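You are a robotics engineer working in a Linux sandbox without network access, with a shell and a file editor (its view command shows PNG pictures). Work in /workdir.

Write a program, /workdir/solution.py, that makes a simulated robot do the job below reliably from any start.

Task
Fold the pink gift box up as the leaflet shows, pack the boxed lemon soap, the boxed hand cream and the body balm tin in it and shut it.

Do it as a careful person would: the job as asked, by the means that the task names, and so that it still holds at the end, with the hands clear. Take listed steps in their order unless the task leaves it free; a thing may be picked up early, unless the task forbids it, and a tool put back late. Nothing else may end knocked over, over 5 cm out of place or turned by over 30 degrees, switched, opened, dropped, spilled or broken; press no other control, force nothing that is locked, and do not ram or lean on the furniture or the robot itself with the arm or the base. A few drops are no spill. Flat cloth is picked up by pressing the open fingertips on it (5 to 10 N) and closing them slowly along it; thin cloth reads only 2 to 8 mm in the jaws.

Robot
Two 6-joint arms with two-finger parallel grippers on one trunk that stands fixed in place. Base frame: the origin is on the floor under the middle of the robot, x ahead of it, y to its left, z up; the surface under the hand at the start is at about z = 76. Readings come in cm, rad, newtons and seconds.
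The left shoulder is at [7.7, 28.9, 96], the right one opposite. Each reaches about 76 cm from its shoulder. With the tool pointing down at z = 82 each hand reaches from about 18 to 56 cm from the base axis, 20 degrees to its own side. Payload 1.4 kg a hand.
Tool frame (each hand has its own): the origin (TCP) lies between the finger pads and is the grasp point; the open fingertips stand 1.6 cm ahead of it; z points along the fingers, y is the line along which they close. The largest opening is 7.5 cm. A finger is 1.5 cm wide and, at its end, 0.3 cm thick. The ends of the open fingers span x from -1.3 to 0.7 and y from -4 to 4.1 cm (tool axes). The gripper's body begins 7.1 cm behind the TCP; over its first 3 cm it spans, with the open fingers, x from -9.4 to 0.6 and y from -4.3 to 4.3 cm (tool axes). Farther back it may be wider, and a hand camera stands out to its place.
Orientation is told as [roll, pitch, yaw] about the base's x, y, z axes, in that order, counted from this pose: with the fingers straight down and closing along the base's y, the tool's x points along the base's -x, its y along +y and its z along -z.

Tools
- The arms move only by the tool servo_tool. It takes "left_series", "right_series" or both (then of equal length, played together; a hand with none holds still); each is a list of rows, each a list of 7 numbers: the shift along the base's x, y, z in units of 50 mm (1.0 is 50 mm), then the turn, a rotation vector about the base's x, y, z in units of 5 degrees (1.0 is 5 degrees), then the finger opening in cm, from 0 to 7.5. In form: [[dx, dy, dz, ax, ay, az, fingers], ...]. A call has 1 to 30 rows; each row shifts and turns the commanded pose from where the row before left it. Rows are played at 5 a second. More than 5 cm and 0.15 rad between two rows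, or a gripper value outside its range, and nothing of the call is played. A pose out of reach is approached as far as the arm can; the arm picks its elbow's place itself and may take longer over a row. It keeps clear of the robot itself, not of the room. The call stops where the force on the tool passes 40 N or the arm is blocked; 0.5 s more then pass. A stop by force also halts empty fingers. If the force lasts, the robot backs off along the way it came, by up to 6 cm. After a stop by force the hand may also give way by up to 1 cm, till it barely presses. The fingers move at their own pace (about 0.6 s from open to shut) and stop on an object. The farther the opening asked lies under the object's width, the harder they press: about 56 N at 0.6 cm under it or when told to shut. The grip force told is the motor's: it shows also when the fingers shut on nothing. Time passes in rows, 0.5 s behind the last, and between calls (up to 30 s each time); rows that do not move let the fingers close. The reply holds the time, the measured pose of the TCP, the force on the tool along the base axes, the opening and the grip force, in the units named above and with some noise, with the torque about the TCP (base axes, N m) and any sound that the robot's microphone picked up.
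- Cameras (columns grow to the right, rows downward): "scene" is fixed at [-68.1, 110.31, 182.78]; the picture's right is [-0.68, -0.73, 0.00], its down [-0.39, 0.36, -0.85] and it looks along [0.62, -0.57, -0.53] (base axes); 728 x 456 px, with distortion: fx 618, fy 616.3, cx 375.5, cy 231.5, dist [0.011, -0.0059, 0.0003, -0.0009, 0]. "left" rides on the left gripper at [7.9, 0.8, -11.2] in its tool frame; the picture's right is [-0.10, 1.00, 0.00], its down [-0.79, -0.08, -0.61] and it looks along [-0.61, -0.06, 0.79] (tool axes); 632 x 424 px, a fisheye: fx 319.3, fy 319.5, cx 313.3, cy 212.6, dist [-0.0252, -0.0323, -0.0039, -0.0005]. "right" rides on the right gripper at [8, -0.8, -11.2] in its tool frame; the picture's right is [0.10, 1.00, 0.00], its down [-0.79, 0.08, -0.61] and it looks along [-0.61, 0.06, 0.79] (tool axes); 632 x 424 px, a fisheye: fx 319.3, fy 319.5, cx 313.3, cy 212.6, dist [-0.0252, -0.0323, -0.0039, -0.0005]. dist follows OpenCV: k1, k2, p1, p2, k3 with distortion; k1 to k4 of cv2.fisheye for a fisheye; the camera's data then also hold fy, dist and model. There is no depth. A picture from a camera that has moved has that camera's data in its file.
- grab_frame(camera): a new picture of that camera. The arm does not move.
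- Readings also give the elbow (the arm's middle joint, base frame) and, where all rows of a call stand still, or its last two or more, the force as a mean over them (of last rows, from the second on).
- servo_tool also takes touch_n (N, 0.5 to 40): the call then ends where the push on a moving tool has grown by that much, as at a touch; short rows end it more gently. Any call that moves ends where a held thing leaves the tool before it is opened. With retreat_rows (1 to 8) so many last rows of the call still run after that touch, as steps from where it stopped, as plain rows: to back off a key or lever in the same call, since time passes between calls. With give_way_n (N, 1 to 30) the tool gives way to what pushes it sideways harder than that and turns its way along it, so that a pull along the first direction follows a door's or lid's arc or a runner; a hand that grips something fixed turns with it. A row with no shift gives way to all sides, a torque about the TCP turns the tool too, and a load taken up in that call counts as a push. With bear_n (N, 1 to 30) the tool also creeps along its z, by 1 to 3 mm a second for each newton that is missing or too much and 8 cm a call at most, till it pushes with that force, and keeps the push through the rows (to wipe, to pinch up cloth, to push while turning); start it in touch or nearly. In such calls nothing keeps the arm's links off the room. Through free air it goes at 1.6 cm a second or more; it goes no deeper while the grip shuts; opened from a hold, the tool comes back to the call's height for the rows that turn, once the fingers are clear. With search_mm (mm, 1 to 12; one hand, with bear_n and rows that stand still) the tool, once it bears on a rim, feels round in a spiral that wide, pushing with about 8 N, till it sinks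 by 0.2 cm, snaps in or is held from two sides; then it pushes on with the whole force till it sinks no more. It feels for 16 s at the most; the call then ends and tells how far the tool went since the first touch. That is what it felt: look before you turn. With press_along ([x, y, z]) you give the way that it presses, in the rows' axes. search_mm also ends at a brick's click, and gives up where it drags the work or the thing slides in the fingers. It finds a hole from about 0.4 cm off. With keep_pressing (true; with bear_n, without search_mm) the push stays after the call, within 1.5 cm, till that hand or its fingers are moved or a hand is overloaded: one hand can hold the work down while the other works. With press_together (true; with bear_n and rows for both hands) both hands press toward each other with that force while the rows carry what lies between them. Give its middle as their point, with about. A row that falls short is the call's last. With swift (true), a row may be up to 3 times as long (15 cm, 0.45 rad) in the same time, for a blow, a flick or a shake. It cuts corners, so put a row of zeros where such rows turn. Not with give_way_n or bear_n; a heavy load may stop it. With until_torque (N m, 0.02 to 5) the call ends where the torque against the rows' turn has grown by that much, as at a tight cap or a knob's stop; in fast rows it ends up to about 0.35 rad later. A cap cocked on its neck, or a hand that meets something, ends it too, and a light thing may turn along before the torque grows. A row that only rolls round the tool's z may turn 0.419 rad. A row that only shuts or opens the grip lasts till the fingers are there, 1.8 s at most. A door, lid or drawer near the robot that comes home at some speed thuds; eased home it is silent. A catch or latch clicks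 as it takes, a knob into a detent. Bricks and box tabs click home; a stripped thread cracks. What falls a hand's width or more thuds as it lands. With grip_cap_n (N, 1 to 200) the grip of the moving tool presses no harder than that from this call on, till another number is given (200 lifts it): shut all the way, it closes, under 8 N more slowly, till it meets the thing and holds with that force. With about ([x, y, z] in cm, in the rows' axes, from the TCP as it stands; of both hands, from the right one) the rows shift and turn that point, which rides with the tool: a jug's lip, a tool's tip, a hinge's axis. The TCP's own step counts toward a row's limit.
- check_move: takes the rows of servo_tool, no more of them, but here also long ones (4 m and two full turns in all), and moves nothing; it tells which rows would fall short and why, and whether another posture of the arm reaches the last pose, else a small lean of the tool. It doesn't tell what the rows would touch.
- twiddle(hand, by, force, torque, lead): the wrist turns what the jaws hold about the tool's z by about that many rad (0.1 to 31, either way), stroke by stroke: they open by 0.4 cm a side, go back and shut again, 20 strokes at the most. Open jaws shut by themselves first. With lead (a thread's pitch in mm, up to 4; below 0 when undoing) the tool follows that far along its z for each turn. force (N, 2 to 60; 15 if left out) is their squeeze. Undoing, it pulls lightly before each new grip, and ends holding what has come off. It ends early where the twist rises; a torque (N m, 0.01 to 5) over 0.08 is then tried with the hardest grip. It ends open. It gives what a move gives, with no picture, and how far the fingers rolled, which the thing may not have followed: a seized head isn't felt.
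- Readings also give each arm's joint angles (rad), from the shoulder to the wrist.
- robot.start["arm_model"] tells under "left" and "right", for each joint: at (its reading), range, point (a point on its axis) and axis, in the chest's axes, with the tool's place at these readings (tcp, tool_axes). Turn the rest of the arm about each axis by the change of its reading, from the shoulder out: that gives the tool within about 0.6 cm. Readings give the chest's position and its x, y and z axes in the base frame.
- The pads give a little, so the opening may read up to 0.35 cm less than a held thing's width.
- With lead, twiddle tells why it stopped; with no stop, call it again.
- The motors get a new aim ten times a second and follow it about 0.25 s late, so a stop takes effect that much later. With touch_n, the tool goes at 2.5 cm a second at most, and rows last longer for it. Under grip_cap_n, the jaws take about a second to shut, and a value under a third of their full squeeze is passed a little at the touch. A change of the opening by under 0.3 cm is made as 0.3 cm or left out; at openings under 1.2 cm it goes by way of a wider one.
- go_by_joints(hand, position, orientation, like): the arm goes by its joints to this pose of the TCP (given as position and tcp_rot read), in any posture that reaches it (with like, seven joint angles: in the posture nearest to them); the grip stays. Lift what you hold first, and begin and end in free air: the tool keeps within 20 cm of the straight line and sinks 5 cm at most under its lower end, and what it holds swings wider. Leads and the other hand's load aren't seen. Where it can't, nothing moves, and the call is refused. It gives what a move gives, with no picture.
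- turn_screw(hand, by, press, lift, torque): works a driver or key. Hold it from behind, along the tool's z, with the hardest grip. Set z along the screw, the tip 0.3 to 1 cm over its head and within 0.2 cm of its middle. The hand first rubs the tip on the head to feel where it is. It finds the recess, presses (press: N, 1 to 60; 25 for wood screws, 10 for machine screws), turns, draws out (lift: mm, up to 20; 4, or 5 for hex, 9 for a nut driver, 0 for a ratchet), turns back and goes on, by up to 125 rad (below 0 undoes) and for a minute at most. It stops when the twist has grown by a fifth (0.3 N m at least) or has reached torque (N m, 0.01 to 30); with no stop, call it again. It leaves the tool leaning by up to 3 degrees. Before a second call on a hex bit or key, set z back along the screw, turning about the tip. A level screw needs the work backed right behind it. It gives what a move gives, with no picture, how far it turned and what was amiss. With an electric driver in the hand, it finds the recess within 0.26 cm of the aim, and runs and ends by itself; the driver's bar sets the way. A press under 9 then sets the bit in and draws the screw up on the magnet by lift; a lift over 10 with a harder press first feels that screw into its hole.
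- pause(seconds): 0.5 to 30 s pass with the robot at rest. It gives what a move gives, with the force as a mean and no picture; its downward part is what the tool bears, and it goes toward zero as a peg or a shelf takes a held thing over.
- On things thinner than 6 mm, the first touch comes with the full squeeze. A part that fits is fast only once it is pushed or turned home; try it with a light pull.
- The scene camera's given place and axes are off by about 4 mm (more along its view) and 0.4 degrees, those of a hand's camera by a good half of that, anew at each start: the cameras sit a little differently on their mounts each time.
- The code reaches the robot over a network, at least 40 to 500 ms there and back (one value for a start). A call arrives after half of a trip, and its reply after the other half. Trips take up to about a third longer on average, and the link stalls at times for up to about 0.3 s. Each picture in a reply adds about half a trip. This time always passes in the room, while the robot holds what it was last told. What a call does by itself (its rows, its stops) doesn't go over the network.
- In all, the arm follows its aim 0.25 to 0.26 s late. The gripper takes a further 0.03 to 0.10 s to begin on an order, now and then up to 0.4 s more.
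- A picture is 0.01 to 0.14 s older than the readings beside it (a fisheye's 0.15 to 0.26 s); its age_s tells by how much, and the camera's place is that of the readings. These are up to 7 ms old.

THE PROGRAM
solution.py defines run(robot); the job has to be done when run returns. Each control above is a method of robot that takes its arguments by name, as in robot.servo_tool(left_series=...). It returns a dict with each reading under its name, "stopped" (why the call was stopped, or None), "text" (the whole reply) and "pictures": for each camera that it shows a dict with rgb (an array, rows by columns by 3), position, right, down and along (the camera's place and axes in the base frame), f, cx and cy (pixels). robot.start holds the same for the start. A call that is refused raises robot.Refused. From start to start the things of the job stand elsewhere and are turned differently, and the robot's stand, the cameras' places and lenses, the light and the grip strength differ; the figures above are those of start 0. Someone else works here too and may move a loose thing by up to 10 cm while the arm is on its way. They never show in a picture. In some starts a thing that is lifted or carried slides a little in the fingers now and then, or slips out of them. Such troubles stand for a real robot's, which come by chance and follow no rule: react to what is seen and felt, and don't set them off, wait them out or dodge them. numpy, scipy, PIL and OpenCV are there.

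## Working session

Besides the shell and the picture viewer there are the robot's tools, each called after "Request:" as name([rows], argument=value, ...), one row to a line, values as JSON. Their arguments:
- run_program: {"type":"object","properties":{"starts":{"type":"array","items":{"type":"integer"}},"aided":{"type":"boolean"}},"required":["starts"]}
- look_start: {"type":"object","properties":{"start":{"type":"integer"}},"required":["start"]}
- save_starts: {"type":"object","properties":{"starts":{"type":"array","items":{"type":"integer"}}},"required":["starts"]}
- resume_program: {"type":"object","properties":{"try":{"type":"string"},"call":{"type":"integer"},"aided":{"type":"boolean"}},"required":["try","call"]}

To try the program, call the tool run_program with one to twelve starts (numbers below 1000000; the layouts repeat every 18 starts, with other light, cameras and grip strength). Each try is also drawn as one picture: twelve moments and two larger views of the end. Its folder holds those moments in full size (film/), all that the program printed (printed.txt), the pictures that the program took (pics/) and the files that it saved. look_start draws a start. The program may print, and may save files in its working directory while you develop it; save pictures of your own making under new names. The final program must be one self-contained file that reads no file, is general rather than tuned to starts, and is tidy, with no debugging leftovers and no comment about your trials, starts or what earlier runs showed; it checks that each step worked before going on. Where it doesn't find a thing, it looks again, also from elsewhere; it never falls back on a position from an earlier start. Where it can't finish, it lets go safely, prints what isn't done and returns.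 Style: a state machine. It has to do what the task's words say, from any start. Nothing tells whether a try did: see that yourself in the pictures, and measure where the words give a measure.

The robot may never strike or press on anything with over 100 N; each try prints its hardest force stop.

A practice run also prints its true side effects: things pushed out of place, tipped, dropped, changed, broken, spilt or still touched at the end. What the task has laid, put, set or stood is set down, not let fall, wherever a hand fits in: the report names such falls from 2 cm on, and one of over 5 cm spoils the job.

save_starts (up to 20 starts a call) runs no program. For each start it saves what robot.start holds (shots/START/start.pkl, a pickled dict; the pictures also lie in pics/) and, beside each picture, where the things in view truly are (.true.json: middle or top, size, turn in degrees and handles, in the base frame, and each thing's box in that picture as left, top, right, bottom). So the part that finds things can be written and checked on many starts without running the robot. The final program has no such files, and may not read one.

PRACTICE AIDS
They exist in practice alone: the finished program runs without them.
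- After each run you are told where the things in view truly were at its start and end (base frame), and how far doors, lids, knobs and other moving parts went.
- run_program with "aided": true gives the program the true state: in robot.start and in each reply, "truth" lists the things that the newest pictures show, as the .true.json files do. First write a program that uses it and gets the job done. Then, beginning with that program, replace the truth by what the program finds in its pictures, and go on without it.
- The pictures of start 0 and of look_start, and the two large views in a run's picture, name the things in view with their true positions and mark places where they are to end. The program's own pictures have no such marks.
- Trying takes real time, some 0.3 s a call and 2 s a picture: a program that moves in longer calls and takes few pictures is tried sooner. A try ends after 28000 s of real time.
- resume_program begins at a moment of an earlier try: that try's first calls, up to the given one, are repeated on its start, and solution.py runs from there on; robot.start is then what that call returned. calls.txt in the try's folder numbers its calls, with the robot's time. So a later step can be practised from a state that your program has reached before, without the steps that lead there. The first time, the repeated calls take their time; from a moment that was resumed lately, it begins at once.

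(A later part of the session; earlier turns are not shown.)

```bash
cd /workdir; sed -n 250,400p src/e_fold.py; sed -n 1,75p src/f_lid.py
```

```text
    return FRONT_CREASE + u * U + 5.1 * rising(wall) + WALL_TOP * rising(wall + .3 * bend) + distance * rising(wall + bend)


def inner_bend(box):
    return box['wall top'] + box['inner wall']


def expect_front(belief, wall, bend, spread):
    for name, angle in zip(FRONT_PANELS, (wall, .2 * bend, .8 * bend)):
        belief.expect(name, angle, spread)


def loosen_front(bot):
    """Lift the box by its far side, put a finger under the front's edge, and press the box down again over it."""
    left, right = bot.arms
    grasp, u, R = Goal(vec(SIDE_CREASE, -1, 3.4), hand(90, 0, 14)), 3, hand(0, 0, -32)
    pad = finger_toward(R, V, OPEN)

    def under(wall, depth, force=0.):
        return Goal(on_inner_wall(wall, 10, 4.93, u) - depth * rising(58), R, force * rising(wall + 95))

    take_side(right, FAR, grasp)
    left.hover(vec(u, 21, 4.5), hand(0, 0, -20), pad, OPEN)
    left.follow(Goal(vec(u, 21, .6), R), pad=pad, speed=2, repeats=1)
    right.follow(Goal(grasp.at + 2.2 * UP, rx(rad(3)) @ grasp.R), speed=1, repeats=1)
    left.follow(Goal(vec(u, 17.8, .5), R), pad=pad, speed=1, repeats=1)
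    bot.play({right: right.way([grasp._replace(force=-14 * UP)], speed=.5), left: left.way([under(14, 2.6, 2)], pad, speed=.5)})
    left.move(under(24, 2.6, 2.5), under(36, 2.8, 2.5), pad=pad, speed=.7)
    bot.wait(3)
    left.move(under(20, 2.6), Goal(vec(u, 21.5, 2.5), R), Goal(vec(u, 21.5, 7), hand(0, 0, -15)), pad=pad)
    expect_front(bot.belief, 12, 2, 5)
    release_side(right)
    left.inspect('inner wall')


def prefold_front(bot):
    """Pinch the inner wall, lifting it first if it lies low, and bend all three creases of the front."""
    arm, u, opening, R = bot.left, -3, 5.5, hand(0, 0, -35)
    pad, twist = finger_toward(R, V, opening), .22 * U
    wall, bend = bot.box['front wall'], inner_bend(bot.box)

    def under(wall, depth):
        return Goal(on_inner_wall(wall, 14, 4.93, u) - depth * rising(55), R, 2.2 * rising(wall + 97) - 1.5 * rising(wall + 7))

    def held(wall, bend, force=ZERO, torque=ZERO):
        return Goal(on_inner_wall(wall, bend, 2.5, u), hand(0, 0, wall + bend - 90), force, torque, SHUT)

    hold_down(bot.right, 0, -3.5, 18)
    if wall + bend < 45:
        arm.hover(vec(u, 21, 5), hand(0, 0, -20), pad, opening)
        arm.follow(Goal(vec(u, 20.6, .5), R), pad=pad, speed=2, repeats=2)
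        arm.follow(Goal(vec(u, 18.2, .5), R), pad=pad, repeats=0)
        arm.move(under(10, 1.5), under(22, 1.7), under(34, 2.1), under(42, 2.4), pad=pad, speed=.7)
        arm.move(held(42, 14, 2 * rising(140)), speed=.3)
    else:
        R = hand(0, 0, max(-35, wall + bend - 90))
        arm.hover(held(wall, bend).at - 5.5 * R[:, 2], R, opening=opening)
        arm.follow(Goal(held(wall, bend).at, R), speed=1.5, repeats=2)
    pinch(arm, 'inner wall')
    arm.move(held(22, 32, -2 * UP, twist / 2), held(3, 52, -10 * UP, twist), held(2, 80, -13 * UP, twist), held(2, 108, -13 * UP, twist))
    bot.wait(4)
    arm.move(held(22, 82), held(46, 56, 2 * rising(136)), held(58, 44, 4 * rising(148)))
    bot.wait(3)
    arm.move(held(26, 62))
    arm.grip(5.)
    arm.move(Goal(on_inner_wall(26, 62, 7.5, u), hand(0, 0, -10)))
    expect_front(bot.belief, 22, 64, 7)
    arm.inspect('inner wall')


def fork(wall, bend, u, moment):
    """The hand with one finger behind the front wall and the other on the inner wall, which it bends over."""
    crease, distance = FRONT_CREASE + u * U, np.interp(bend, (120, 168), (3, 2.8))
    upper = on_inner_wall(wall, bend, distance, u) + HALF_CARD * rising(wall + bend - 90)
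    height = min(3.6, upper[2] - HALF_CARD)
    lower = crease + height * rising(wall) + .2 * rising(wall - 90)
    span, middle = upper - lower, (upper + lower) / 2
    on_upper = moment / (distance + .4) * rising(wall + bend + 90)
    on_lower = max(0, 20 - np.cross(upper - crease, on_upper)[0]) / height * rising(wall + 90)
    return Goal(middle, hand(0, 0, -deg(np.arctan2(span[2], -span[1]))), on_upper + on_lower,
                np.cross(span / 200, on_upper - on_lower), min(OPEN, norm(span)))


def roll_front(bot):
    """Stand the front wall up and roll the wall top and the inner wall over the ears."""
    arm, u = bot.left, -2.5
    pad, wall, bend = finger_toward(hand(0, 0, -48), V, OPEN), bot.box['front wall'], inner_bend(bot.box)

    def behind(angle, distance, lean, force=0.):
        return Goal(FRONT_CREASE + u * U + distance * rising(angle) + .2 * rising(angle - 90), hand(0, 0, lean),
                    force * rising(angle + 90))

    hold_down(bot.right, 0, -3.5, 18)
    arm.hover(vec(u, 17, 9), hand(0, 0, -25), pad, OPEN)
    arm.move(Goal(vec(u, 16.5, 4), hand(0, 0, -42)), pad=pad, speed=2)
    arm.follow(behind(wall - 12, 6.2, -48), pad=pad, speed=1.5, repeats=1)
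    arm.move(behind(wall - 10, 4.4, -48), pad=pad, speed=.7)
    arm.move(behind(wall + 10, 4.2, -54, 2.5), behind(max(55, wall + 12), 4, -54, 4.5), behind(70, 3.8, -54, 5.5), pad=pad, speed=.6)
    arm.follow(*(behind(angle, 3.6, -54) for angle in (80, 86, 88)), pad=pad, repeats=0)
    lead = ZERO
    for angle in (np.clip(bend, 55, 66), 70, 80, 90, 100, 110, 120, 132, 144, 156, 168):
        goal = fork(86, angle, u, 22 * ramp(angle, min(bend, 66), min(bend, 66) + 45))
        arm.move(goal._replace(at=goal.at + lead), speed=.5, spin=.06)
        lead = np.clip(lead + .6 * (goal.at - arm.where()) * (V + UP), -3, 3)
    arm.move(Goal(vec(u, 8.35, 2.4), hand(), vec(0, -3, -4), opening=SHUT), speed=.4, spin=.06)
    arm.grip(SHUT, rows=2)
    click_front(bot)


def click_front(bot):
    """With the double wall between the fingers, bear down on its top and squeeze it until both tabs go home."""
    arm, R, bot.heard = bot.left, hand(0, -26), ''
    arm.grip(SHUT, 10, rows=2)
    arm.move(Goal(vec(-4, 8.3, 3.2), hand(0, -12), -3 * U), Goal(vec(-5.5, 8.3, 3.2), R, -3 * U), speed=.6, spin=.06)
    for height, force in ((2.4, 4), (2, 9), (1.6, 15), (1.6, 19)):
        if norm(arm.force) < 26:
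            arm.move(Goal(vec(-5.5, 8.3, height), R, -force * UP, .1 * force * V), speed=.4)
    arm.grip(1.8)
    for squeeze in (20, 26, 34, 45):
        if bot.heard.count('click') < 2:
            arm.grip(SHUT, squeeze, rows=8)
            arm.grip(1.8)
    arm.grip(3.)
    arm.move(Goal(vec(-5.5, 8.3, 8), hand(0, -10)))
    arm.move(Goal(vec(0, 9, 10), hand(0, 0, -10)))
    for name, angle in zip(FRONT_PANELS, (90, 78, 102)):
        bot.belief.expect(name, angle, 5)
    bot.belief.loosen(.4, 1.5, 2)
    arm.inspect('front wall', {'front wall': 50, 'wall top': 40, 'inner wall': 70}, {'front wall': 30, 'wall top': 25, 'inner wall': 35})


def level_wall_top(bot):
    """Press on the wall top, first on its middle and then nearer its inner crease, so that the inner wall stands on the base."""
    arm, R = bot.left, hand(-90)
    bot.right.park()
    arm.hover(vec(0, 8, 9), R, opening=SHUT)
    for v in (7.9, 7.6):
        arm.follow(Goal(vec(0, v, 6.2), R))
        arm.move(Goal(vec(0, v, 5.3), R, -24 * UP), speed=.5)
        bot.wait(2)
        arm.move(Goal(vec(0, v, 8), R))
    arm.rise(9)
    bot.belief.expect('wall top', 86, 3)
    bot.belief.expect('inner wall', 94, 3)
    bot.belief.loosen(.4, 1.5)
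    arm.glance()


# ---------------------------------------------------------------- the back wall and the lid

LID_PANELS = ('back wall', 'lid', 'flap')
TRAY_GRASP, LID_VIEW = Goal(vec(-SIDE_CREASE, 4, 2.8), hand(-90, 0, -27)), Goal(vec(-2, 12, 14), hand(0, 0, -38))
BEHIND_WALL, UPPER_FINGER, LOWER_FINGER = vec(2, -8.9, 3.3), finger_toward(hand(), V, 7.26), finger_toward(hand(), -V, 7.)


def lid_frame(wall, lid):
    """The lid's crease, the way along the lid and the way out of its inner face, for two crease angles."""
    return (vec(0, -8.65, HALF_CARD) + 5.11 * polar(-V, UP, wall), polar(-V, UP, wall + lid), polar(-V, UP, wall + lid + 90))


def hold_tray(bot, pose=None, tilt=0.):
    """Have the near side in the left hand, with the box at some pose: tipped up, or pressed on the table."""
    arm = bot.left
    if arm.hold != 'side':
        take_side(arm, NEAR, TRAY_GRASP)
    if pose is not None:
        shift_box(arm, TRAY_GRASP, pose, tilt)
        if not tilt:
            arm.move(Goal(arm.where(), TRAY_GRASP.R, -12 * UP))
        arm.glance()


def raise_lid(bot):
    """Tip the box up, put a finger under the lid, and swing the back wall up as the box comes down."""
    left, right = bot.arms

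    def tipped(tilt, torque=ZERO):
        return Goal(tilted(tilt, TRAY_GRASP.at), rx(-rad(tilt)) @ TRAY_GRASP.R, torque=torque)

    def under(tilt, wall, lid, gap, force=0., lean=45):
        crease, along, inward = lid_frame(wall, lid)
        return Goal(tilted(tilt, crease + 16 * along - gap * inward), hand(-75, 15, lean), force * inward)

    hold_tray(bot)
    right.fly(vec(0, -38, 9), hand(-75, 15, 30), opening=SHUT)
    left.move(*(tipped(tilt, -.07 * U) for tilt in (10, 20, 27)))
    right.move(under(27, -3, -2, 5), speed=2)
    bot.play({left: left.way([tipped(18), tipped(9), TRAY_GRASP._replace(force=-12 * UP)], spin=.05),
              right: right.way([under(18, 15, 8, 1.5, 1), under(9, 35, 12, .5, 1), under(0, 52, 12, .3, 1)])})
    right.move(under(0, 70, 10, .3, 1, 40), under(0, 90, 14, .3, 1, 40))
    bot.wait(4)
    right.move(under(0, 70, 10, .3, 0, 40), under(0, 50, 4, 3, 0, 40), under(0, 30, 0, 4, 0, 40))
    bot.belief.expect('back wall', 38, 8)
    bot.belief.expect('lid', 0, 4)
    for name in ('flap', wing_name(FAR), wing_name(NEAR)):
        bot.belief.expect(name, None, 1)
    bot.belief.loosen(.7, 2.5, 2)
    left.inspect('back wall', {'back wall': 5})


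def fold_wing(bot, su, most=158):
    """Pinch a wing from above and swing it far in over the lid."""
    arm, name = bot.right, wing_name(su)

    def grasp(angle, wall=None, twist=0.):
        box = bot.box
        crease, along, inward = lid_frame(box['back wall'] if wall is None else wall, box['lid'])
        out, tip = polar(su * U, inward, angle), rx(-rad(box['base']))
        z, x = -polar(along, out, 5), -polar(out, along, -5)
        return Goal(tilted(box['base'], crease + WING_CREASE * su * U + 13.2 * along + 3.7 * out),
                    tip @ np.array([x, np.cross(z, x), z]).T, torque=tip @ np.cross(U, inward) * su * twist)

    def drawn_back(goal, distance):
        return goal._replace(at=goal.at - distance * goal.R[:, 2])

    arm.hover(*drawn_back(grasp(bot.box[name]), 5.5)[:2], opening=OPEN)
    start, wall = bot.box[name], bot.box['back wall']
    arm.move(drawn_back(grasp(start), 3), speed=2)
    arm.follow(grasp(start), speed=1, tolerance=.3, repeats=2)
    pinch(arm, name)
    raised = wall + 10 * (su == FAR)
```

```bash
cd /workdir; rm -rf dev/src_v6; cp -r src dev/src_v6; cp solution.py dev/final_v6.py; python3 -c "import solution; print(solution.run)"
```

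```text
<function run at 0x7f61b7222d40>
```

Request:
run_program(starts=[1080,1081,1082,1083,1084,1085,1086,1087,1088,1089,1090,1091])

```text
start 1080: the program ran to its end; ended at 441 s after 220 calls; force stops 0; side effects: none; picture: runs/098_start1080/film.png
truly, at the start (base frame, cm): pink gift box middle [43.7, -10.3, 76.1], turned 151.0 degrees; boxed lemon soap middle [68.1, -18.4, 78.3], turned 91.0 degrees; pink gift box inside top [43.7, -10.4, 76.3], turned 151.0 degrees; boxed hand cream middle [68.4, -4.4, 78.3], turned 91.0 degrees; body balm tin middle [68.7, 8.0, 78.2], turned 89.0 degrees; pink gift box back wall middle [38.2, -20.0, 76.1], turned to -0.0 degrees (shut 90.0, open 0.0); pink gift box lid middle [33.0, -29.4, 76.1], turned to -0.0 degrees (shut 90.0, open 0.0); pink gift box right back ear middle [28.1, -14.2, 76.1], turned to 0.0 degrees (shut 90.0, open 0.0); pink gift box right lid wing middle [23.5, -24.4, 76.1], turned to 0.0 degrees (shut 90.0, open 0.0); pink gift box right front ear middle [39.1, 5.3, 76.1], turned to -0.0 degrees (shut 90.0, open 0.0); pink gift box right side middle [33.5, -4.5, 76.1], turned to 0.0 degrees (shut 90.0, open 0.0); pink gift box left lid wing middle [42.1, -34.9, 76.1], turned to 0.0 degrees (shut 90.0, open 0.0); pink gift box left back ear middle [48.4, -25.7, 76.1], turned to 0.0 degrees (shut 90.0, open 0.0); pink gift box lid flap middle [27.9, -38.3, 76.1], turned to 0.0 degrees (shut 90.0, open 0.0); pink gift box front wall middle [49.3, -0.5, 76.1], turned to -0.0 degrees (shut 90.0, open 0.0); pink gift box wall top middle [50.7, 2.0, 76.1], turned to -0.0 degrees (shut 90.0, open 0.0)
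truly, at the end (base frame, cm): pink gift box middle [33.1, -6.3, 76.1], turned 156.0 degrees; boxed lemon soap middle [68.1, -18.4, 78.3], turned 91.0 degrees; pink gift box inside top [33.0, -6.4, 76.3], turned 156.0 degrees; boxed hand cream middle [68.4, -4.4, 78.3], turned 91.0 degrees; body balm tin middle [68.7, 8.0, 78.2], turned 89.0 degrees; pink gift box right front ear middle [26.9, 8.7, 76.2], turned to 0.2 degrees (shut 90.0, open 0.0); pink gift box left lid wing middle [33.8, -31.0, 76.2], turned to 0.2 degrees (shut 90.0, open 0.0); pink gift box inner wall middle [40.0, 9.2, 76.2], turned to -0.0 degrees (shut 90.0, open 0.0); pink gift box wall top middle [38.8, 6.6, 76.2], turned to -0.0 degrees (shut 90.0, open 0.0); pink gift box lid flap middle [20.0, -35.7, 76.1], turned to 0.0 degrees (shut 90.0, open 0.0); pink gift box lid middle [24.2, -26.3, 76.2], turned to -0.0 degrees (shut 90.0, open 0.0); pink gift box front wall middle [37.6, 4.0, 76.2], turned to 0.1 degrees (shut 90.0, open 0.0); pink gift box right side middle [22.4, -1.5, 76.2], turned to 0.3 degrees (shut 90.0, open 0.0); pink gift box left back ear middle [39.2, -21.2, 76.5], turned to 0.1 degrees (shut 90.0, open 0.0); pink gift box back wall middle [28.5, -16.5, 76.2], turned to 0.0 degrees (shut 90.0, open 0.0); pink gift box right lid wing middle [14.3, -22.3, 76.2], turned to -0.0 degrees (shut 90.0, open 0.0)
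truly, parts that move: pink gift box back wall turns from 90 (shut) to 0 (open) degrees: -0 at the start, -0 to 0.2 on the way, 0 at the end; pink gift box lid turns from 90 (shut) to 0 (open) degrees: -0 at the start, -0.1 to -0 on the way, -0 at the end; pink gift box right back ear turns from 90 (shut) to 0 (open) degrees: 0 at the start, 0 to 0.2 on the way, 0.1 at the end; pink gift box right lid wing turns from 90 (shut) to 0 (open) degrees: 0 at the start, 0 to 0 on the way, -0 at the end; pink gift box right front ear turns from 90 (shut) to 0 (open) degrees: -0 at the start, -0 to 0.2 on the way, 0.2 at the end; pink gift box right side turns from 90 (shut) to 0 (open) degrees: 0 at the start, 0 to 0.4 on the way, 0.3 at the end; pink gift box left lid wing turns from 90 (shut) to 0 (open) degrees: 0 at the start, 0 to 0.2 on the way, 0.2 at the end; pink gift box left back ear turns from 90 (shut) to 0 (open) degrees: 0 at the start, 0 to 0.2 on the way, 0.1 at the end
Stopped: loosening the far side was tried 6 times. Not done: the sides are up; the ears are turned in; the front wall is rolled over the ears and locked; the back wall is up; the wings of the lid are turned in; the flap of the lid is turned in; the goods are packed; the lid is shut.

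start 1081: the program ran to its end; ended at 1026 s after 549 calls; force stops 0; side effects: none; picture: runs/098_start1081/film.png
truly, at the start (base frame, cm): pink gift box middle [25.4, -6.9, 76.1], turned 172.0 degrees; boxed lemon soap middle [49.9, 7.8, 78.3], turned -89.0 degrees; pink gift box inside top [25.3, -7.1, 76.3], turned 172.0 degrees; boxed hand cream middle [49.7, -6.2, 78.3], turned -89.0 degrees; body balm tin middle [49.4, -18.7, 78.2], turned -91.0 degrees; pink gift box inner wall middle [27.8, 9.9, 76.1], turned to -0.0 degrees (shut 90.0, open 0.0); pink gift box wall top middle [27.4, 7.1, 76.1], turned to -0.0 degrees (shut 90.0, open 0.0); pink gift box front wall middle [27.0, 4.2, 76.1], turned to -0.0 degrees (shut 90.0, open 0.0); pink gift box right front ear middle [15.4, 5.9, 76.1], turned to -0.0 degrees (shut 90.0, open 0.0); pink gift box back wall middle [23.7, -18.0, 76.1], turned to -0.0 degrees (shut 90.0, open 0.0); pink gift box left back ear middle [35.3, -19.6, 76.1], turned to 0.0 degrees (shut 90.0, open 0.0); pink gift box left front ear middle [38.6, 2.6, 76.1], turned to -0.0 degrees (shut 90.0, open 0.0); pink gift box left side middle [37.0, -8.6, 76.1], turned to 0.0 degrees (shut 90.0, open 0.0); pink gift box right side middle [13.8, -5.2, 76.1], turned to 0.0 degrees (shut 90.0, open 0.0); pink gift box lid middle [22.2, -28.6, 76.1], turned to -0.0 degrees (shut 90.0, open 0.0); pink gift box left lid wing middle [32.7, -30.5, 76.1], turned to 0.0 degrees (shut 90.0, open 0.0)
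truly, at the end (base frame, cm): pink gift box wall top middle [33.3, 2.3, 81.3], turned to 84.5 degrees (shut 90.0, open 0.0); pink gift box right front ear middle [27.1, 2.1, 78.7], turned to 89.6 degrees (shut 90.0, open 0.0); pink gift box front wall middle [33.3, 2.6, 78.7], turned to 89.5 degrees (shut 90.0, open 0.0); pink gift box inner wall middle [33.4, 1.9, 78.8], turned to 94.7 degrees (shut 90.0, open 0.0); pink gift box back wall middle [33.7, -14.8, 78.7], turned to 89.0 degrees (shut 90.0, open 0.0); gift box leaflet middle [41.8, 44.5, 89.3], turned -91.0 degrees; pink gift box right side middle [24.4, -6.3, 78.7], turned to 89.6 degrees (shut 90.0, open 0.0); pink gift box right lid wing middle [24.8, -6.6, 78.9], turned to 88.5 degrees (shut 90.0, open 0.0); pink gift box lid middle [33.5, -6.6, 80.9], turned to 93.3 degrees (shut 90.0, open 0.0); pink gift box left side middle [42.7, -5.8, 78.7], turned to 89.5 degrees (shut 90.0, open 0.0); gift board middle [50.2, -4.7, 76.5], turned -89.0 degrees; rubber mallet middle [58.0, -53.5, 78.9], turned 2.0 degrees
truly, parts that move: pink gift box inner wall turns from 90 (shut) to 0 (open) degrees: -0 at the start, -0 to 129.8 on the way, 94.7 at the end; pink gift box wall top turns from 90 (shut) to 0 (open) degrees: -0 at the start, -0 to 87.4 on the way, 84.5 at the end; pink gift box front wall turns from 90 (shut) to 0 (open) degrees: -0 at the start, -0.2 to 90.6 on the way, 89.5 at the end; pink gift box right front ear turns from 90 (shut) to 0 (open) degrees: -0 at the start, -25.9 to 150.4 on the way, 89.6 at the end; pink gift box back wall turns from 90 (shut) to 0 (open) degrees: -0 at the start, -2 to 90.5 on the way, 89 at the end; pink gift box left back ear turns from 90 (shut) to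 0 (open) degrees: 0 at the start, -27.5 to 149 on the way, 89.5 at the end; pink gift box left front ear turns from 90 (shut) to 0 (open) degrees: -0 at the start, -27.5 to 149.1 on the way, 89.6 at the end; pink gift box left side turns from 90 (shut) to 0 (open) degrees: 0 at the start, 0 to 146.2 on the way, 89.5 at the end

start 1082: the program ran to its end; ended at 1019 s after 557 calls; force stops 0; side effects: none; picture: runs/098_start1082/film.png
truly, at the start (base frame, cm): pink gift box middle [34.8, 12.8, 76.1], turned -177.0 degrees; boxed lemon soap middle [56.8, -17.3, 78.3], turned 91.0 degrees; pink gift box inside top [34.8, 12.6, 76.3], turned -177.0 degrees; boxed hand cream middle [57.0, -3.3, 78.3], turned 91.0 degrees; body balm tin middle [57.2, 9.2, 78.2], turned 89.0 degrees; pink gift box right side middle [23.1, 12.2, 76.1], turned to 0.0 degrees (shut 90.0, open 0.0); pink gift box front wall middle [34.3, 24.0, 76.1], turned to -0.0 degrees (shut 90.0, open 0.0); pink gift box back wall middle [35.4, 1.6, 76.1], turned to -0.0 degrees (shut 90.0, open 0.0); pink gift box right front ear middle [22.6, 23.5, 76.1], turned to -0.0 degrees (shut 90.0, open 0.0); pink gift box right back ear middle [23.7, 1.1, 76.1], turned to 0.0 degrees (shut 90.0, open 0.0); pink gift box wall top middle [34.2, 26.9, 76.1], turned to -0.0 degrees (shut 90.0, open 0.0); pink gift box left side middle [46.5, 13.3, 76.1], turned to 0.0 degrees (shut 90.0, open 0.0); pink gift box inner wall middle [34.0, 29.7, 76.1], turned to -0.0 degrees (shut 90.0, open 0.0); pink gift box left front ear middle [46.0, 24.6, 76.1], turned to -0.0 degrees (shut 90.0, open 0.0); pink gift box left back ear middle [47.0, 2.2, 76.1], turned to 0.0 degrees (shut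 90.0, open 0.0); pink gift box lid middle [35.9, -9.1, 76.1], turned to 0.0 degrees (shut 90.0, open 0.0)
truly, at the end (base frame, cm): pink gift box middle [32.6, -1.9, 76.1], turned 180.0 degrees; pink gift box wall top middle [32.6, 6.4, 81.3], turned to 85.5 degrees (shut 90.0, open 0.0); pink gift box right front ear middle [26.4, 6.4, 78.7], turned to 89.6 degrees (shut 90.0, open 0.0); pink gift box front wall middle [32.6, 6.8, 78.7], turned to 89.5 degrees (shut 90.0, open 0.0); pink gift box inner wall middle [32.6, 6.1, 78.8], turned to 93.6 degrees (shut 90.0, open 0.0); pink gift box right side middle [23.5, -1.9, 78.7], turned to 89.7 degrees (shut 90.0, open 0.0); pink gift box right lid wing middle [23.9, -2.2, 78.9], turned to 88.7 degrees (shut 90.0, open 0.0); pink gift box lid middle [32.6, -2.5, 80.9], turned to 92.9 degrees (shut 90.0, open 0.0); pink gift box back wall middle [32.6, -10.6, 78.7], turned to 89.4 degrees (shut 90.0, open 0.0); pink gift box right back ear middle [26.3, -10.2, 78.7], turned to 89.6 degrees (shut 90.0, open 0.0); pink gift box left lid wing middle [41.3, -2.2, 78.9], turned to 89.4 degrees (shut 90.0, open 0.0); pink gift box left side middle [41.8, -1.9, 78.7], turned to 89.5 degrees (shut 90.0, open 0.0); gift box leaflet middle [46.0, 54.8, 89.3], turned -93.0 degrees; rubber mallet middle [63.0, -43.5, 78.9], turned 2.0 degrees
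truly, parts that move: pink gift box right side turns from 90 (shut) to 0 (open) degrees: 0 at the start, 0 to 143.1 on the way, 89.7 at the end; pink gift box front wall turns from 90 (shut) to 0 (open) degrees: -0 at the start, -0.1 to 91.1 on the way, 89.5 at the end; pink gift box back wall turns from 90 (shut) to 0 (open) degrees: -0 at the start, -2 to 90.5 on the way, 89.4 at the end; pink gift box right front ear turns from 90 (shut) to 0 (open) degrees: -0 at the start, -18.9 to 150.4 on the way, 89.6 at the end; pink gift box right back ear turns from 90 (shut) to 0 (open) degrees: 0 at the start, -18.8 to 149.6 on the way, 89.6 at the end; pink gift box wall top turns from 90 (shut) to 0 (open) degrees: -0 at the start, -0 to 88.7 on the way, 85.5 at the end; pink gift box left side turns from 90 (shut) to 0 (open) degrees: 0 at the start, 0 to 145.2 on the way, 89.5 at the end; pink gift box inner wall turns from 90 (shut) to 0 (open) degrees: -0 at the start, -0 to 126.5 on the way, 93.6 at the end

start 1083: the program ran to its end; ended at 1048 s after 557 calls; force stops 1, the hardest at 40 N; side effects: none; picture: runs/098_start1083/film.png
truly, at the start (base frame, cm): pink gift box middle [26.9, 4.2, 76.1], turned -155.0 degrees; boxed lemon soap middle [50.9, 14.9, 78.3], turned -80.0 degrees; pink gift box inside top [27.0, 4.0, 76.3], turned -155.0 degrees; boxed hand cream middle [52.8, 1.1, 78.3], turned -80.0 degrees; body balm tin middle [54.4, -11.3, 78.2], turned -82.0 degrees; pink gift box left front ear middle [32.9, 19.3, 76.1], turned to -0.0 degrees (shut 90.0, open 0.0); pink gift box lid middle [36.1, -15.7, 76.1], turned to 0.0 degrees (shut 90.0, open 0.0); pink gift box back wall middle [31.6, -6.0, 76.1],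 turned to -0.0 degrees (shut 90.0, open 0.0); pink gift box left side middle [37.6, 9.1, 76.1], turned to 0.0 degrees (shut 90.0, open 0.0); pink gift box front wall middle [22.2, 14.4, 76.1], turned to -0.0 degrees (shut 90.0, open 0.0); pink gift box right lid wing middle [26.6, -20.5, 76.1], turned to 0.0 degrees (shut 90.0, open 0.0); pink gift box wall top middle [21.0, 17.0, 76.1], turned to -0.0 degrees (shut 90.0, open 0.0); pink gift box right back ear middle [21.0, -10.9, 76.1], turned to 0.0 degrees (shut 90.0, open 0.0); pink gift box inner wall middle [19.8, 19.6, 76.1], turned to -0.0 degrees (shut 90.0, open 0.0); pink gift box left lid wing middle [46.0, -11.6, 76.1], turned to 0.0 degrees (shut 90.0, open 0.0); pink gift box lid flap middle [40.4, -25.0, 76.1], turned to 0.0 degrees (shut 90.0, open 0.0)
truly, at the end (base frame, cm): pink gift box middle [32.8, -2.4, 76.1], turned 179.0 degrees; pink gift box wall top middle [32.9, 6.0, 81.3], turned to 85.2 degrees (shut 90.0, open 0.0); pink gift box right front ear middle [26.7, 6.1, 78.7], turned to 89.6 degrees (shut 90.0, open 0.0); pink gift box front wall middle [32.9, 6.3, 78.7], turned to 89.5 degrees (shut 90.0, open 0.0); pink gift box inner wall middle [32.9, 5.6, 78.8], turned to 94.0 degrees (shut 90.0, open 0.0); pink gift box lid flap middle [32.9, 5.2, 78.8], turned to 86.6 degrees (shut 90.0, open 0.0); pink gift box right side middle [23.7, -2.3, 78.7], turned to 90.2 degrees (shut 90.0, open 0.0); pink gift box right lid wing middle [24.0, -2.6, 79.1], turned to 88.4 degrees (shut 90.0, open 0.0); pink gift box lid middle [32.8, -3.0, 81.1], turned to 93.2 degrees (shut 90.0, open 0.0); pink gift box back wall middle [32.7, -11.1, 78.7], turned to 88.0 degrees (shut 90.0, open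 0.0); pink gift box left side middle [42.0, -2.4, 78.7], turned to 89.4 degrees (shut 90.0, open 0.0); gift box leaflet middle [36.4, 51.2, 89.3], turned -83.0 degrees; gift board middle [52.6, 2.5, 76.5], turned -82.0 degrees; rubber mallet middle [58.0, -44.2, 78.9], turned 5.0 degrees; lipstick cap middle [63.8, 10.6, 80.6], turned 174.0 degrees; lipstick cap middle [63.7, 8.1, 81.6], turned 172.0 degrees
truly, parts that move: pink gift box left front ear turns from 90 (shut) to 0 (open) degrees: -0 at the start, -27.9 to 149.2 on the way, 89.6 at the end; pink gift box lid turns from 90 (shut) to 0 (open) degrees: 0 at the start, -0.8 to 93.2 on the way, 93.2 at the end; pink gift box back wall turns from 90 (shut) to 0 (open) degrees: -0 at the start, -2 to 90.5 on the way, 88 at the end; pink gift box left side turns from 90 (shut) to 0 (open) degrees: 0 at the start, 0 to 146.8 on the way, 89.4 at the end; pink gift box front wall turns from 90 (shut) to 0 (open) degrees: -0 at the start, -0.1 to 90.5 on the way, 89.5 at the end; pink gift box right lid wing turns from 90 (shut) to 0 (open) degrees: 0 at the start, 0 to 152.8 on the way, 88.4 at the end; pink gift box wall top turns from 90 (shut) to 0 (open) degrees: -0 at the start, -0 to 88.3 on the way, 85.2 at the end; pink gift box right back ear turns from 90 (shut) to 0 (open) degrees: 0 at the start, -22.8 to 150 on the way, 89.5 at the end
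Setback: stopped in row 2 (right hand): the force on the tool passed its limit at 40 N (the readings are from after the stop); the commanded pose is now the measured one.

start 1084: the program ran to its end; ended at 1165 s after 531 calls; force stops 0; side effects: none; picture: runs/098_start1084/film.png
truly, at the start (base frame, cm): pink gift box middle [29.9, -6.0, 76.1], turned -161.0 degrees; boxed lemon soap middle [55.3, -19.2, 78.3], turned 87.0 degrees; pink gift box inside top [30.0, -6.2, 76.3], turned -161.0 degrees; boxed hand cream middle [56.5, -5.3, 78.3], turned 87.0 degrees; body balm tin middle [57.6, 7.2, 78.2], turned 85.0 degrees; pink gift box front wall middle [26.3, 4.6, 76.1], turned to -0.0 degrees (shut 90.0, open 0.0); pink gift box wall top middle [25.4, 7.4, 76.1], turned to -0.0 degrees (shut 90.0, open 0.0); pink gift box inner wall middle [24.5, 10.1, 76.1], turned to -0.0 degrees (shut 90.0, open 0.0); pink gift box left front ear middle [37.4, 8.4, 76.1], turned to -0.0 degrees (shut 90.0, open 0.0); pink gift box right front ear middle [15.2, 0.9, 76.1], turned to -0.0 degrees (shut 90.0, open 0.0); pink gift box right back ear middle [22.5, -20.3, 76.1], turned to 0.0 degrees (shut 90.0, open 0.0); pink gift box back wall middle [33.6, -16.6, 76.1], turned to -0.0 degrees (shut 90.0, open 0.0); pink gift box left side middle [41.0, -2.2, 76.1], turned to 0.0 degrees (shut 90.0, open 0.0); pink gift box right side middle [18.8, -9.8, 76.1], turned to 0.0 degrees (shut 90.0, open 0.0); pink gift box right lid wing middle [27.0, -30.5, 76.1], turned to 0.0 degrees (shut 90.0, open 0.0); pink gift box lid middle [37.0, -26.8, 76.1], turned to 0.0 degrees (shut 90.0, open 0.0)
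truly, at the end (base frame, cm): pink gift box middle [33.2, -2.4, 76.1], turned -179.0 degrees; pink gift box wall top middle [33.0, 5.9, 81.3], turned to 81.6 degrees (shut 90.0, open 0.0); pink gift box front wall middle [33.0, 6.2, 78.7], turned to 89.5 degrees (shut 90.0, open 0.0); pink gift box inner wall middle [33.0, 5.5, 78.8], turned to 97.5 degrees (shut 90.0, open 0.0); pink gift box right side middle [24.1, -2.6, 78.7], turned to 91.0 degrees (shut 90.0, open 0.0); pink gift box right lid wing middle [24.5, -2.9, 79.0], turned to 89.9 degrees (shut 90.0, open 0.0); pink gift box lid middle [33.2, -3.0, 81.0], turned to 92.8 degrees (shut 90.0, open 0.0); pink gift box back wall middle [33.4, -11.1, 78.7], turned to 88.9 degrees (shut 90.0, open 0.0); pink gift box left back ear middle [39.7, -10.6, 78.7], turned to 89.5 degrees (shut 90.0, open 0.0); pink gift box left lid wing middle [41.9, -2.6, 79.0], turned to 90.2 degrees (shut 90.0, open 0.0); pink gift box left side middle [42.4, -2.2, 78.7], turned to 89.4 degrees (shut 90.0, open 0.0); gift box leaflet middle [44.2, 50.7, 89.3], turned -104.0 degrees
truly, parts that move: pink gift box front wall turns from 90 (shut) to 0 (open) degrees: -0 at the start, -0.1 to 90.6 on the way, 89.5 at the end; pink gift box wall top turns from 90 (shut) to 0 (open) degrees: -0 at the start, -0.4 to 84.4 on the way, 81.6 at the end; pink gift box inner wall turns from 90 (shut) to 0 (open) degrees: -0 at the start, -0 to 127.8 on the way, 97.5 at the end; pink gift box left front ear turns from 90 (shut) to 0 (open) degrees: -0 at the start, -33.3 to 146.7 on the way, 89.6 at the end; pink gift box right front ear turns from 90 (shut) to 0 (open) degrees: -0 at the start, -14.8 to 151.6 on the way, 89.6 at the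 end; pink gift box right back ear turns from 90 (shut) to 0 (open) degrees: 0 at the start, -14.7 to 150.4 on the way, 89.6 at the end; pink gift box back wall turns from 90 (shut) to 0 (open) degrees: -0 at the start, -1.9 to 90.5 on the way, 88.9 at the end; pink gift box left side turns from 90 (shut) to 0 (open) degrees: 0 at the start, 0 to 148.1 on the way, 89.4 at the end

start 1085: the program ran to its end; ended at 974 s after 538 calls; force stops 0; side effects: none; picture: runs/098_start1085/film.png
truly, at the start (base frame, cm): pink gift box middle [35.7, -5.3, 76.1], turned -178.0 degrees; boxed lemon soap middle [58.9, 0.0, 78.3], turned -98.0 degrees; pink gift box inside top [35.7, -5.4, 76.3], turned -178.0 degrees; boxed hand cream middle [56.5, -13.8, 78.3], turned -98.0 degrees; body balm tin middle [54.4, -26.2, 78.2], turned -100.0 degrees; pink gift box right front ear middle [23.5, 5.5, 76.1], turned to -0.0 degrees (shut 90.0, open 0.0); pink gift box front wall middle [35.2, 6.0, 76.1], turned to -0.0 degrees (shut 90.0, open 0.0); pink gift box wall top middle [35.1, 8.8, 76.1], turned to -0.0 degrees (shut 90.0, open 0.0); pink gift box right side middle [24.0, -5.8, 76.1], turned to 0.0 degrees (shut 90.0, open 0.0); pink gift box inner wall middle [35.0, 11.7, 76.1], turned to -0.0 degrees (shut 90.0, open 0.0); pink gift box right back ear middle [24.5, -16.9, 76.1], turned to 0.0 degrees (shut 90.0, open 0.0); pink gift box back wall middle [36.2, -16.5, 76.1], turned to -0.0 degrees (shut 90.0, open 0.0); pink gift box right lid wing middle [26.0, -28.0, 76.1], turned to 0.0 degrees (shut 90.0, open 0.0); pink gift box lid middle [36.6, -27.2, 76.1], turned to 0.0 degrees (shut 90.0, open 0.0); pink gift box left front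 ear middle [46.9, 6.5, 76.1], turned to -0.0 degrees (shut 90.0, open 0.0); pink gift box left side middle [47.4, -4.8, 76.1], turned to 0.0 degrees (shut 90.0, open 0.0)
truly, at the end (base frame, cm): pink gift box middle [33.0, -5.6, 76.1], turned -177.0 degrees; pink gift box wall top middle [32.6, 2.7, 81.3], turned to 85.8 degrees (shut 90.0, open 0.0); pink gift box right front ear middle [26.3, 2.4, 78.7], turned to 89.6 degrees (shut 90.0, open 0.0); pink gift box front wall middle [32.6, 3.0, 78.7], turned to 89.5 degrees (shut 90.0, open 0.0); pink gift box inner wall middle [32.6, 2.3, 78.8], turned to 93.4 degrees (shut 90.0, open 0.0); pink gift box back wall middle [33.5, -14.3, 78.7], turned to 89.6 degrees (shut 90.0, open 0.0); pink gift box right back ear middle [27.1, -14.3, 78.7], turned to 89.6 degrees (shut 90.0, open 0.0); gift box leaflet middle [45.7, 42.0, 89.3], turned -96.0 degrees; pink gift box right side middle [23.9, -6.1, 78.7], turned to 89.5 degrees (shut 90.0, open 0.0); pink gift box right lid wing middle [24.3, -6.4, 79.0], turned to 89.1 degrees (shut 90.0, open 0.0); pink gift box lid middle [33.0, -6.2, 81.0], turned to 92.2 degrees (shut 90.0, open 0.0); pink gift box left lid wing middle [41.7, -5.5, 79.0], turned to 89.6 degrees (shut 90.0, open 0.0); pink gift box left side middle [42.2, -5.2, 78.7], turned to 89.4 degrees (shut 90.0, open 0.0); gift board middle [56.8, -12.4, 76.5], turned -100.0 degrees; eye pencil middle [66.9, -16.8, 83.5], turned -89.0 degrees
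truly, parts that move: pink gift box right front ear turns from 90 (shut) to 0 (open) degrees: -0 at the start, -18.5 to 150.1 on the way, 89.6 at the end; pink gift box front wall turns from 90 (shut) to 0 (open) degrees: -0 at the start, -0.1 to 90.6 on the way, 89.5 at the end; pink gift box wall top turns from 90 (shut) to 0 (open) degrees: -0 at the start, -0 to 88.5 on the way, 85.8 at the end; pink gift box right side turns from 90 (shut) to 0 (open) degrees: 0 at the start, 0 to 143 on the way, 89.5 at the end; pink gift box inner wall turns from 90 (shut) to 0 (open) degrees: -0 at the start, -0 to 127.8 on the way, 93.4 at the end; pink gift box right back ear turns from 90 (shut) to 0 (open) degrees: 0 at the start, -18.5 to 149.9 on the way, 89.6 at the end; pink gift box back wall turns from 90 (shut) to 0 (open) degrees: -0 at the start, -2 to 90.5 on the way, 89.6 at the end; pink gift box right lid wing turns from 90 (shut) to 0 (open) degrees: 0 at the start, 0 to 154.2 on the way, 89.1 at the end

start 1086: the program ran to its end; ended at 975 s after 512 calls; force stops 0; side effects: none; picture: runs/098_start1086/film.png
truly, at the start (base frame, cm): pink gift box middle [37.3, -0.8, 76.1], turned 165.0 degrees; boxed lemon soap middle [60.7, 3.9, 78.3], turned -92.0 degrees; pink gift box inside top [37.3, -1.0, 76.3], turned 165.0 degrees; boxed hand cream middle [59.8, -10.1, 78.3], turned -92.0 degrees; body balm tin middle [59.0, -22.6, 78.2], turned -94.0 degrees; gift box leaflet middle [44.9, 43.5, 89.3], turned -72.0 degrees; pink gift box lid middle [31.8, -22.0, 76.1], turned to -0.0 degrees (shut 90.0, open 0.0); pink gift box back wall middle [34.5, -11.7, 76.1], turned to -0.0 degrees (shut 90.0, open 0.0); pink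 gift box right lid wing middle [21.4, -19.7, 76.1], turned to 0.0 degrees (shut 90.0, open 0.0); pink gift box right back ear middle [23.2, -8.7, 76.1], turned to 0.0 degrees (shut 90.0, open 0.0); pink gift box left lid wing middle [42.0, -25.1, 76.1], turned to 0.0 degrees (shut 90.0, open 0.0); pink gift box lid flap middle [29.2, -32.0, 76.1], turned to 0.0 degrees (shut 90.0, open 0.0); pink gift box left back ear middle [45.8, -14.6, 76.1], turned to 0.0 degrees (shut 90.0, open 0.0); pink gift box right side middle [26.0, 2.1, 76.1], turned to 0.0 degrees (shut 90.0, open 0.0); pink gift box left side middle [48.7, -3.8, 76.1], turned to 0.0 degrees (shut 90.0, open 0.0); pink gift box front wall middle [40.2, 10.0, 76.1], turned to -0.0 degrees (shut 90.0, open 0.0)
truly, at the end (base frame, cm): pink gift box middle [32.8, -2.3, 76.1], turned -179.0 degrees; pink gift box wall top middle [32.7, 6.0, 81.3], turned to 85.7 degrees (shut 90.0, open 0.0); pink gift box right front ear middle [26.5, 5.9, 78.7], turned to 89.6 degrees (shut 90.0, open 0.0); pink gift box front wall middle [32.7, 6.4, 78.7], turned to 89.5 degrees (shut 90.0, open 0.0); pink gift box inner wall middle [32.7, 5.7, 78.8], turned to 93.4 degrees (shut 90.0, open 0.0); pink gift box right side middle [23.7, -2.4, 78.7], turned to 89.9 degrees (shut 90.0, open 0.0); pink gift box right lid wing middle [24.1, -2.7, 79.0], turned to 88.9 degrees (shut 90.0, open 0.0); pink gift box lid middle [32.9, -2.9, 81.0], turned to 92.6 degrees (shut 90.0, open 0.0); gift box leaflet middle [44.9, 43.5, 89.3], turned -72.0 degrees; pink gift box back wall middle [33.0, -11.0, 78.7], turned to 89.3 degrees (shut 90.0, open 0.0); pink gift box right back ear middle [26.7, -10.7, 78.7], turned to 89.6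 degrees (shut 90.0, open 0.0); pink gift box left side middle [42.0, -2.2, 78.7], turned to 89.4 degrees (shut 90.0, open 0.0)
truly, parts that move: pink gift box lid turns from 90 (shut) to 0 (open) degrees: -0 at the start, -1.7 to 92.6 on the way, 92.6 at the end; pink gift box back wall turns from 90 (shut) to 0 (open) degrees: -0 at the start, -2 to 90.5 on the way, 89.3 at the end; pink gift box right lid wing turns from 90 (shut) to 0 (open) degrees: 0 at the start, -0.3 to 153.4 on the way, 88.9 at the end; pink gift box right back ear turns from 90 (shut) to 0 (open) degrees: 0 at the start, -9.8 to 150.7 on the way, 89.6 at the end; pink gift box left lid wing turns from 90 (shut) to 0 (open) degrees: 0 at the start, -0.1 to 154.5 on the way, 89.3 at the end; pink gift box lid flap turns from 90 (shut) to 0 (open) degrees: 0 at the start, -15.2 to 113.5 on the way, 87.4 at the end; pink gift box left back ear turns from 90 (shut) to 0 (open) degrees: 0 at the start, -23.5 to 150.6 on the way, 89.6 at the end; pink gift box right side turns from 90 (shut) to 0 (open) degrees: 0 at the start, 0 to 139.4 on the way, 89.9 at the end

start 1087: the program ran to its end; ended at 1002 s after 531 calls; force stops 0; side effects: none; picture: runs/098_start1087/film.png
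truly, at the start (base frame, cm): pink gift box middle [31.6, 9.5, 76.1], turned -171.0 degrees; boxed lemon soap middle [56.9, 21.0, 78.3], turned -89.0 degrees; pink gift box inside top [31.7, 9.3, 76.3], turned -171.0 degrees; boxed hand cream middle [56.7, 7.0, 78.3], turned -89.0 degrees; body balm tin middle [56.5, -5.5, 78.2], turned -91.0 degrees; pink gift box inner wall middle [28.9, 26.2, 76.1], turned to -0.0 degrees (shut 90.0, open 0.0); pink gift box wall top middle [29.3, 23.4, 76.1], turned to -0.0 degrees (shut 90.0, open 0.0); pink gift box front wall middle [29.8, 20.6, 76.1], turned to -0.0 degrees (shut 90.0, open 0.0); pink gift box left front ear middle [41.3, 22.5, 76.1], turned to -0.0 degrees (shut 90.0, open 0.0); pink gift box right back ear middle [21.9, -3.4, 76.1], turned to 0.0 degrees (shut 90.0, open 0.0); pink gift box back wall middle [33.5, -1.6, 76.1], turned to -0.0 degrees (shut 90.0, open 0.0); pink gift box right lid wing middle [24.8, -14.2, 76.1], turned to 0.0 degrees (shut 90.0, open 0.0); pink gift box lid middle [35.2, -12.1, 76.1], turned to 0.0 degrees (shut 90.0, open 0.0); pink gift box right front ear middle [18.3, 18.7, 76.1], turned to -0.0 degrees (shut 90.0, open 0.0); pink gift box right side middle [20.1, 7.6, 76.1], turned to 0.0 degrees (shut 90.0, open 0.0); pink gift box left side middle [43.2, 11.4, 76.1], turned to 0.0 degrees (shut 90.0, open 0.0)
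truly, at the end (base frame, cm): pink gift box middle [32.8, -2.1, 76.1], turned -180.0 degrees; pink gift box wall top middle [32.7, 6.2, 81.3], turned to 86.6 degrees (shut 90.0, open 0.0); pink gift box right front ear middle [26.5, 6.2, 78.7], turned to 89.6 degrees (shut 90.0, open 0.0); pink gift box front wall middle [32.7, 6.6, 78.7], turned to 89.4 degrees (shut 90.0, open 0.0); pink gift box inner wall middle [32.7, 5.9, 78.8], turned to 92.6 degrees (shut 90.0, open 0.0); pink gift box lid flap middle [32.7, 5.4, 78.8], turned to 86.3 degrees (shut 90.0, open 0.0); pink gift box right side middle [23.6, -2.2, 78.7], turned to 89.7 degrees (shut 90.0, open 0.0); pink gift box right lid wing middle [24.0, -2.6, 79.1], turned to 88.7 degrees (shut 90.0, open 0.0); pink gift box lid middle [32.8, -2.8, 81.1], turned to 93.5 degrees (shut 90.0, open 0.0); pink gift box back wall middle [32.8, -10.9, 78.7], turned to 87.7 degrees (shut 90.0, open 0.0); pink gift box right back ear middle [26.5, -10.5, 78.7], turned to 89.5 degrees (shut 90.0, open 0.0); pink gift box left side middle [41.9, -2.0, 78.7], turned to 89.5 degrees (shut 90.0, open 0.0); gift board middle [56.7, 8.4, 76.5], turned -91.0 degrees; rubber mallet middle [63.0, -38.5, 78.9], turned 2.0 degrees
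truly, parts that move: pink gift box inner wall turns from 90 (shut) to 0 (open) degrees: -0 at the start, -0 to 126.7 on the way, 92.6 at the end; pink gift box wall top turns from 90 (shut) to 0 (open) degrees: -0 at the start, -0.1 to 89.5 on the way, 86.6 at the end; pink gift box front wall turns from 90 (shut) to 0 (open) degrees: -0 at the start, -0.1 to 91.1 on the way, 89.4 at the end; pink gift box left front ear turns from 90 (shut) to 0 (open) degrees: -0 at the start, -27.9 to 146.9 on the way, 89.6 at the end; pink gift box right back ear turns from 90 (shut) to 0 (open) degrees: 0 at the start, -19 to 149.9 on the way, 89.5 at the end; pink gift box back wall turns from 90 (shut) to 0 (open) degrees: -0 at the start, -1.9 to 90.5 on the way, 87.7 at the end; pink gift box right lid wing turns from 90 (shut) to 0 (open) degrees: 0 at the start, 0 to 153.6 on the way, 88.7 at the end; pink gift box lid turns from 90 (shut) to 0 (open) degrees: 0 at the start, -1.3 to 93.5 on the way, 93.5 at the end

start 1088: the program ran to its end; ended at 1048 s after 527 calls; force stops 0; side effects: none; picture: runs/098_start1088/film.png
truly, at the start (base frame, cm): pink gift box middle [38.9, 0.4, 76.1], turned 162.0 degrees; boxed lemon soap middle [63.6, 15.7, 78.3], turned -98.0 degrees; pink gift box inside top [38.8, 0.2, 76.3], turned 162.0 degrees; boxed hand cream middle [61.3, 1.9, 78.3], turned -98.0 degrees; body balm tin middle [59.1, -10.4, 78.2], turned -100.0 degrees; pink gift box right back ear middle [24.3, -6.6, 76.1], turned to 0.0 degrees (shut 90.0, open 0.0); pink gift box right front ear middle [31.2, 14.7, 76.1], turned to -0.0 degrees (shut 90.0, open 0.0); pink gift box back wall middle [35.4, -10.3, 76.1], turned to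 -0.0 degrees (shut 90.0, open 0.0); pink gift box right lid wing middle [21.8, -17.5, 76.1], turned to 0.0 degrees (shut 90.0, open 0.0); pink gift box right side middle [27.7, 4.0, 76.1], turned to 0.0 degrees (shut 90.0, open 0.0); pink gift box front wall middle [42.3, 11.1, 76.1], turned to -0.0 degrees (shut 90.0, open 0.0); pink gift box lid middle [32.1, -20.5, 76.1], turned to -0.0 degrees (shut 90.0, open 0.0); pink gift box wall top middle [43.2, 13.8, 76.1], turned to -0.0 degrees (shut 90.0, open 0.0); pink gift box inner wall middle [44.1, 16.5, 76.1], turned to -0.0 degrees (shut 90.0, open 0.0); pink gift box left back ear middle [46.6, -13.8, 76.1], turned to 0.0 degrees (shut 90.0, open 0.0); pink gift box lid flap middle [29.0, -30.2, 76.1], turned to 0.0 degrees (shut 90.0, open 0.0)
truly, at the end (base frame, cm): pink gift box middle [33.3, -0.8, 76.1], turned 179.0 degrees; pink gift box wall top middle [33.4, 7.5, 81.3], turned to 85.2 degrees (shut 90.0, open 0.0); pink gift box right front ear middle [27.1, 7.6, 78.7], turned to 89.6 degrees (shut 90.0, open 0.0); pink gift box front wall middle [33.4, 7.8, 78.7], turned to 89.5 degrees (shut 90.0, open 0.0); pink gift box inner wall middle [33.4, 7.1, 78.8], turned to 94.0 degrees (shut 90.0, open 0.0); pink gift box lid flap middle [33.4, 6.7, 78.6], turned to 85.5 degrees (shut 90.0, open 0.0); pink gift box right side middle [24.1, -0.8, 78.7], turned to 89.6 degrees (shut 90.0, open 0.0); pink gift box right lid wing middle [24.6, -1.2, 79.0], turned to 89.0 degrees (shut 90.0, open 0.0); pink gift box lid middle [33.3, -1.6, 81.0], turned to 94.2 degrees (shut 90.0, open 0.0); pink gift box left side middle [42.5, -0.9, 78.7], turned to 89.6 degrees (shut 90.0, open 0.0); pink gift box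 back wall middle [33.2, -9.6, 78.7], turned to 87.6 degrees (shut 90.0, open 0.0); pink gift box right back ear middle [26.9, -9.1, 78.7], turned to 89.4 degrees (shut 90.0, open 0.0); gift box leaflet middle [50.2, 52.0, 89.3], turned -92.0 degrees
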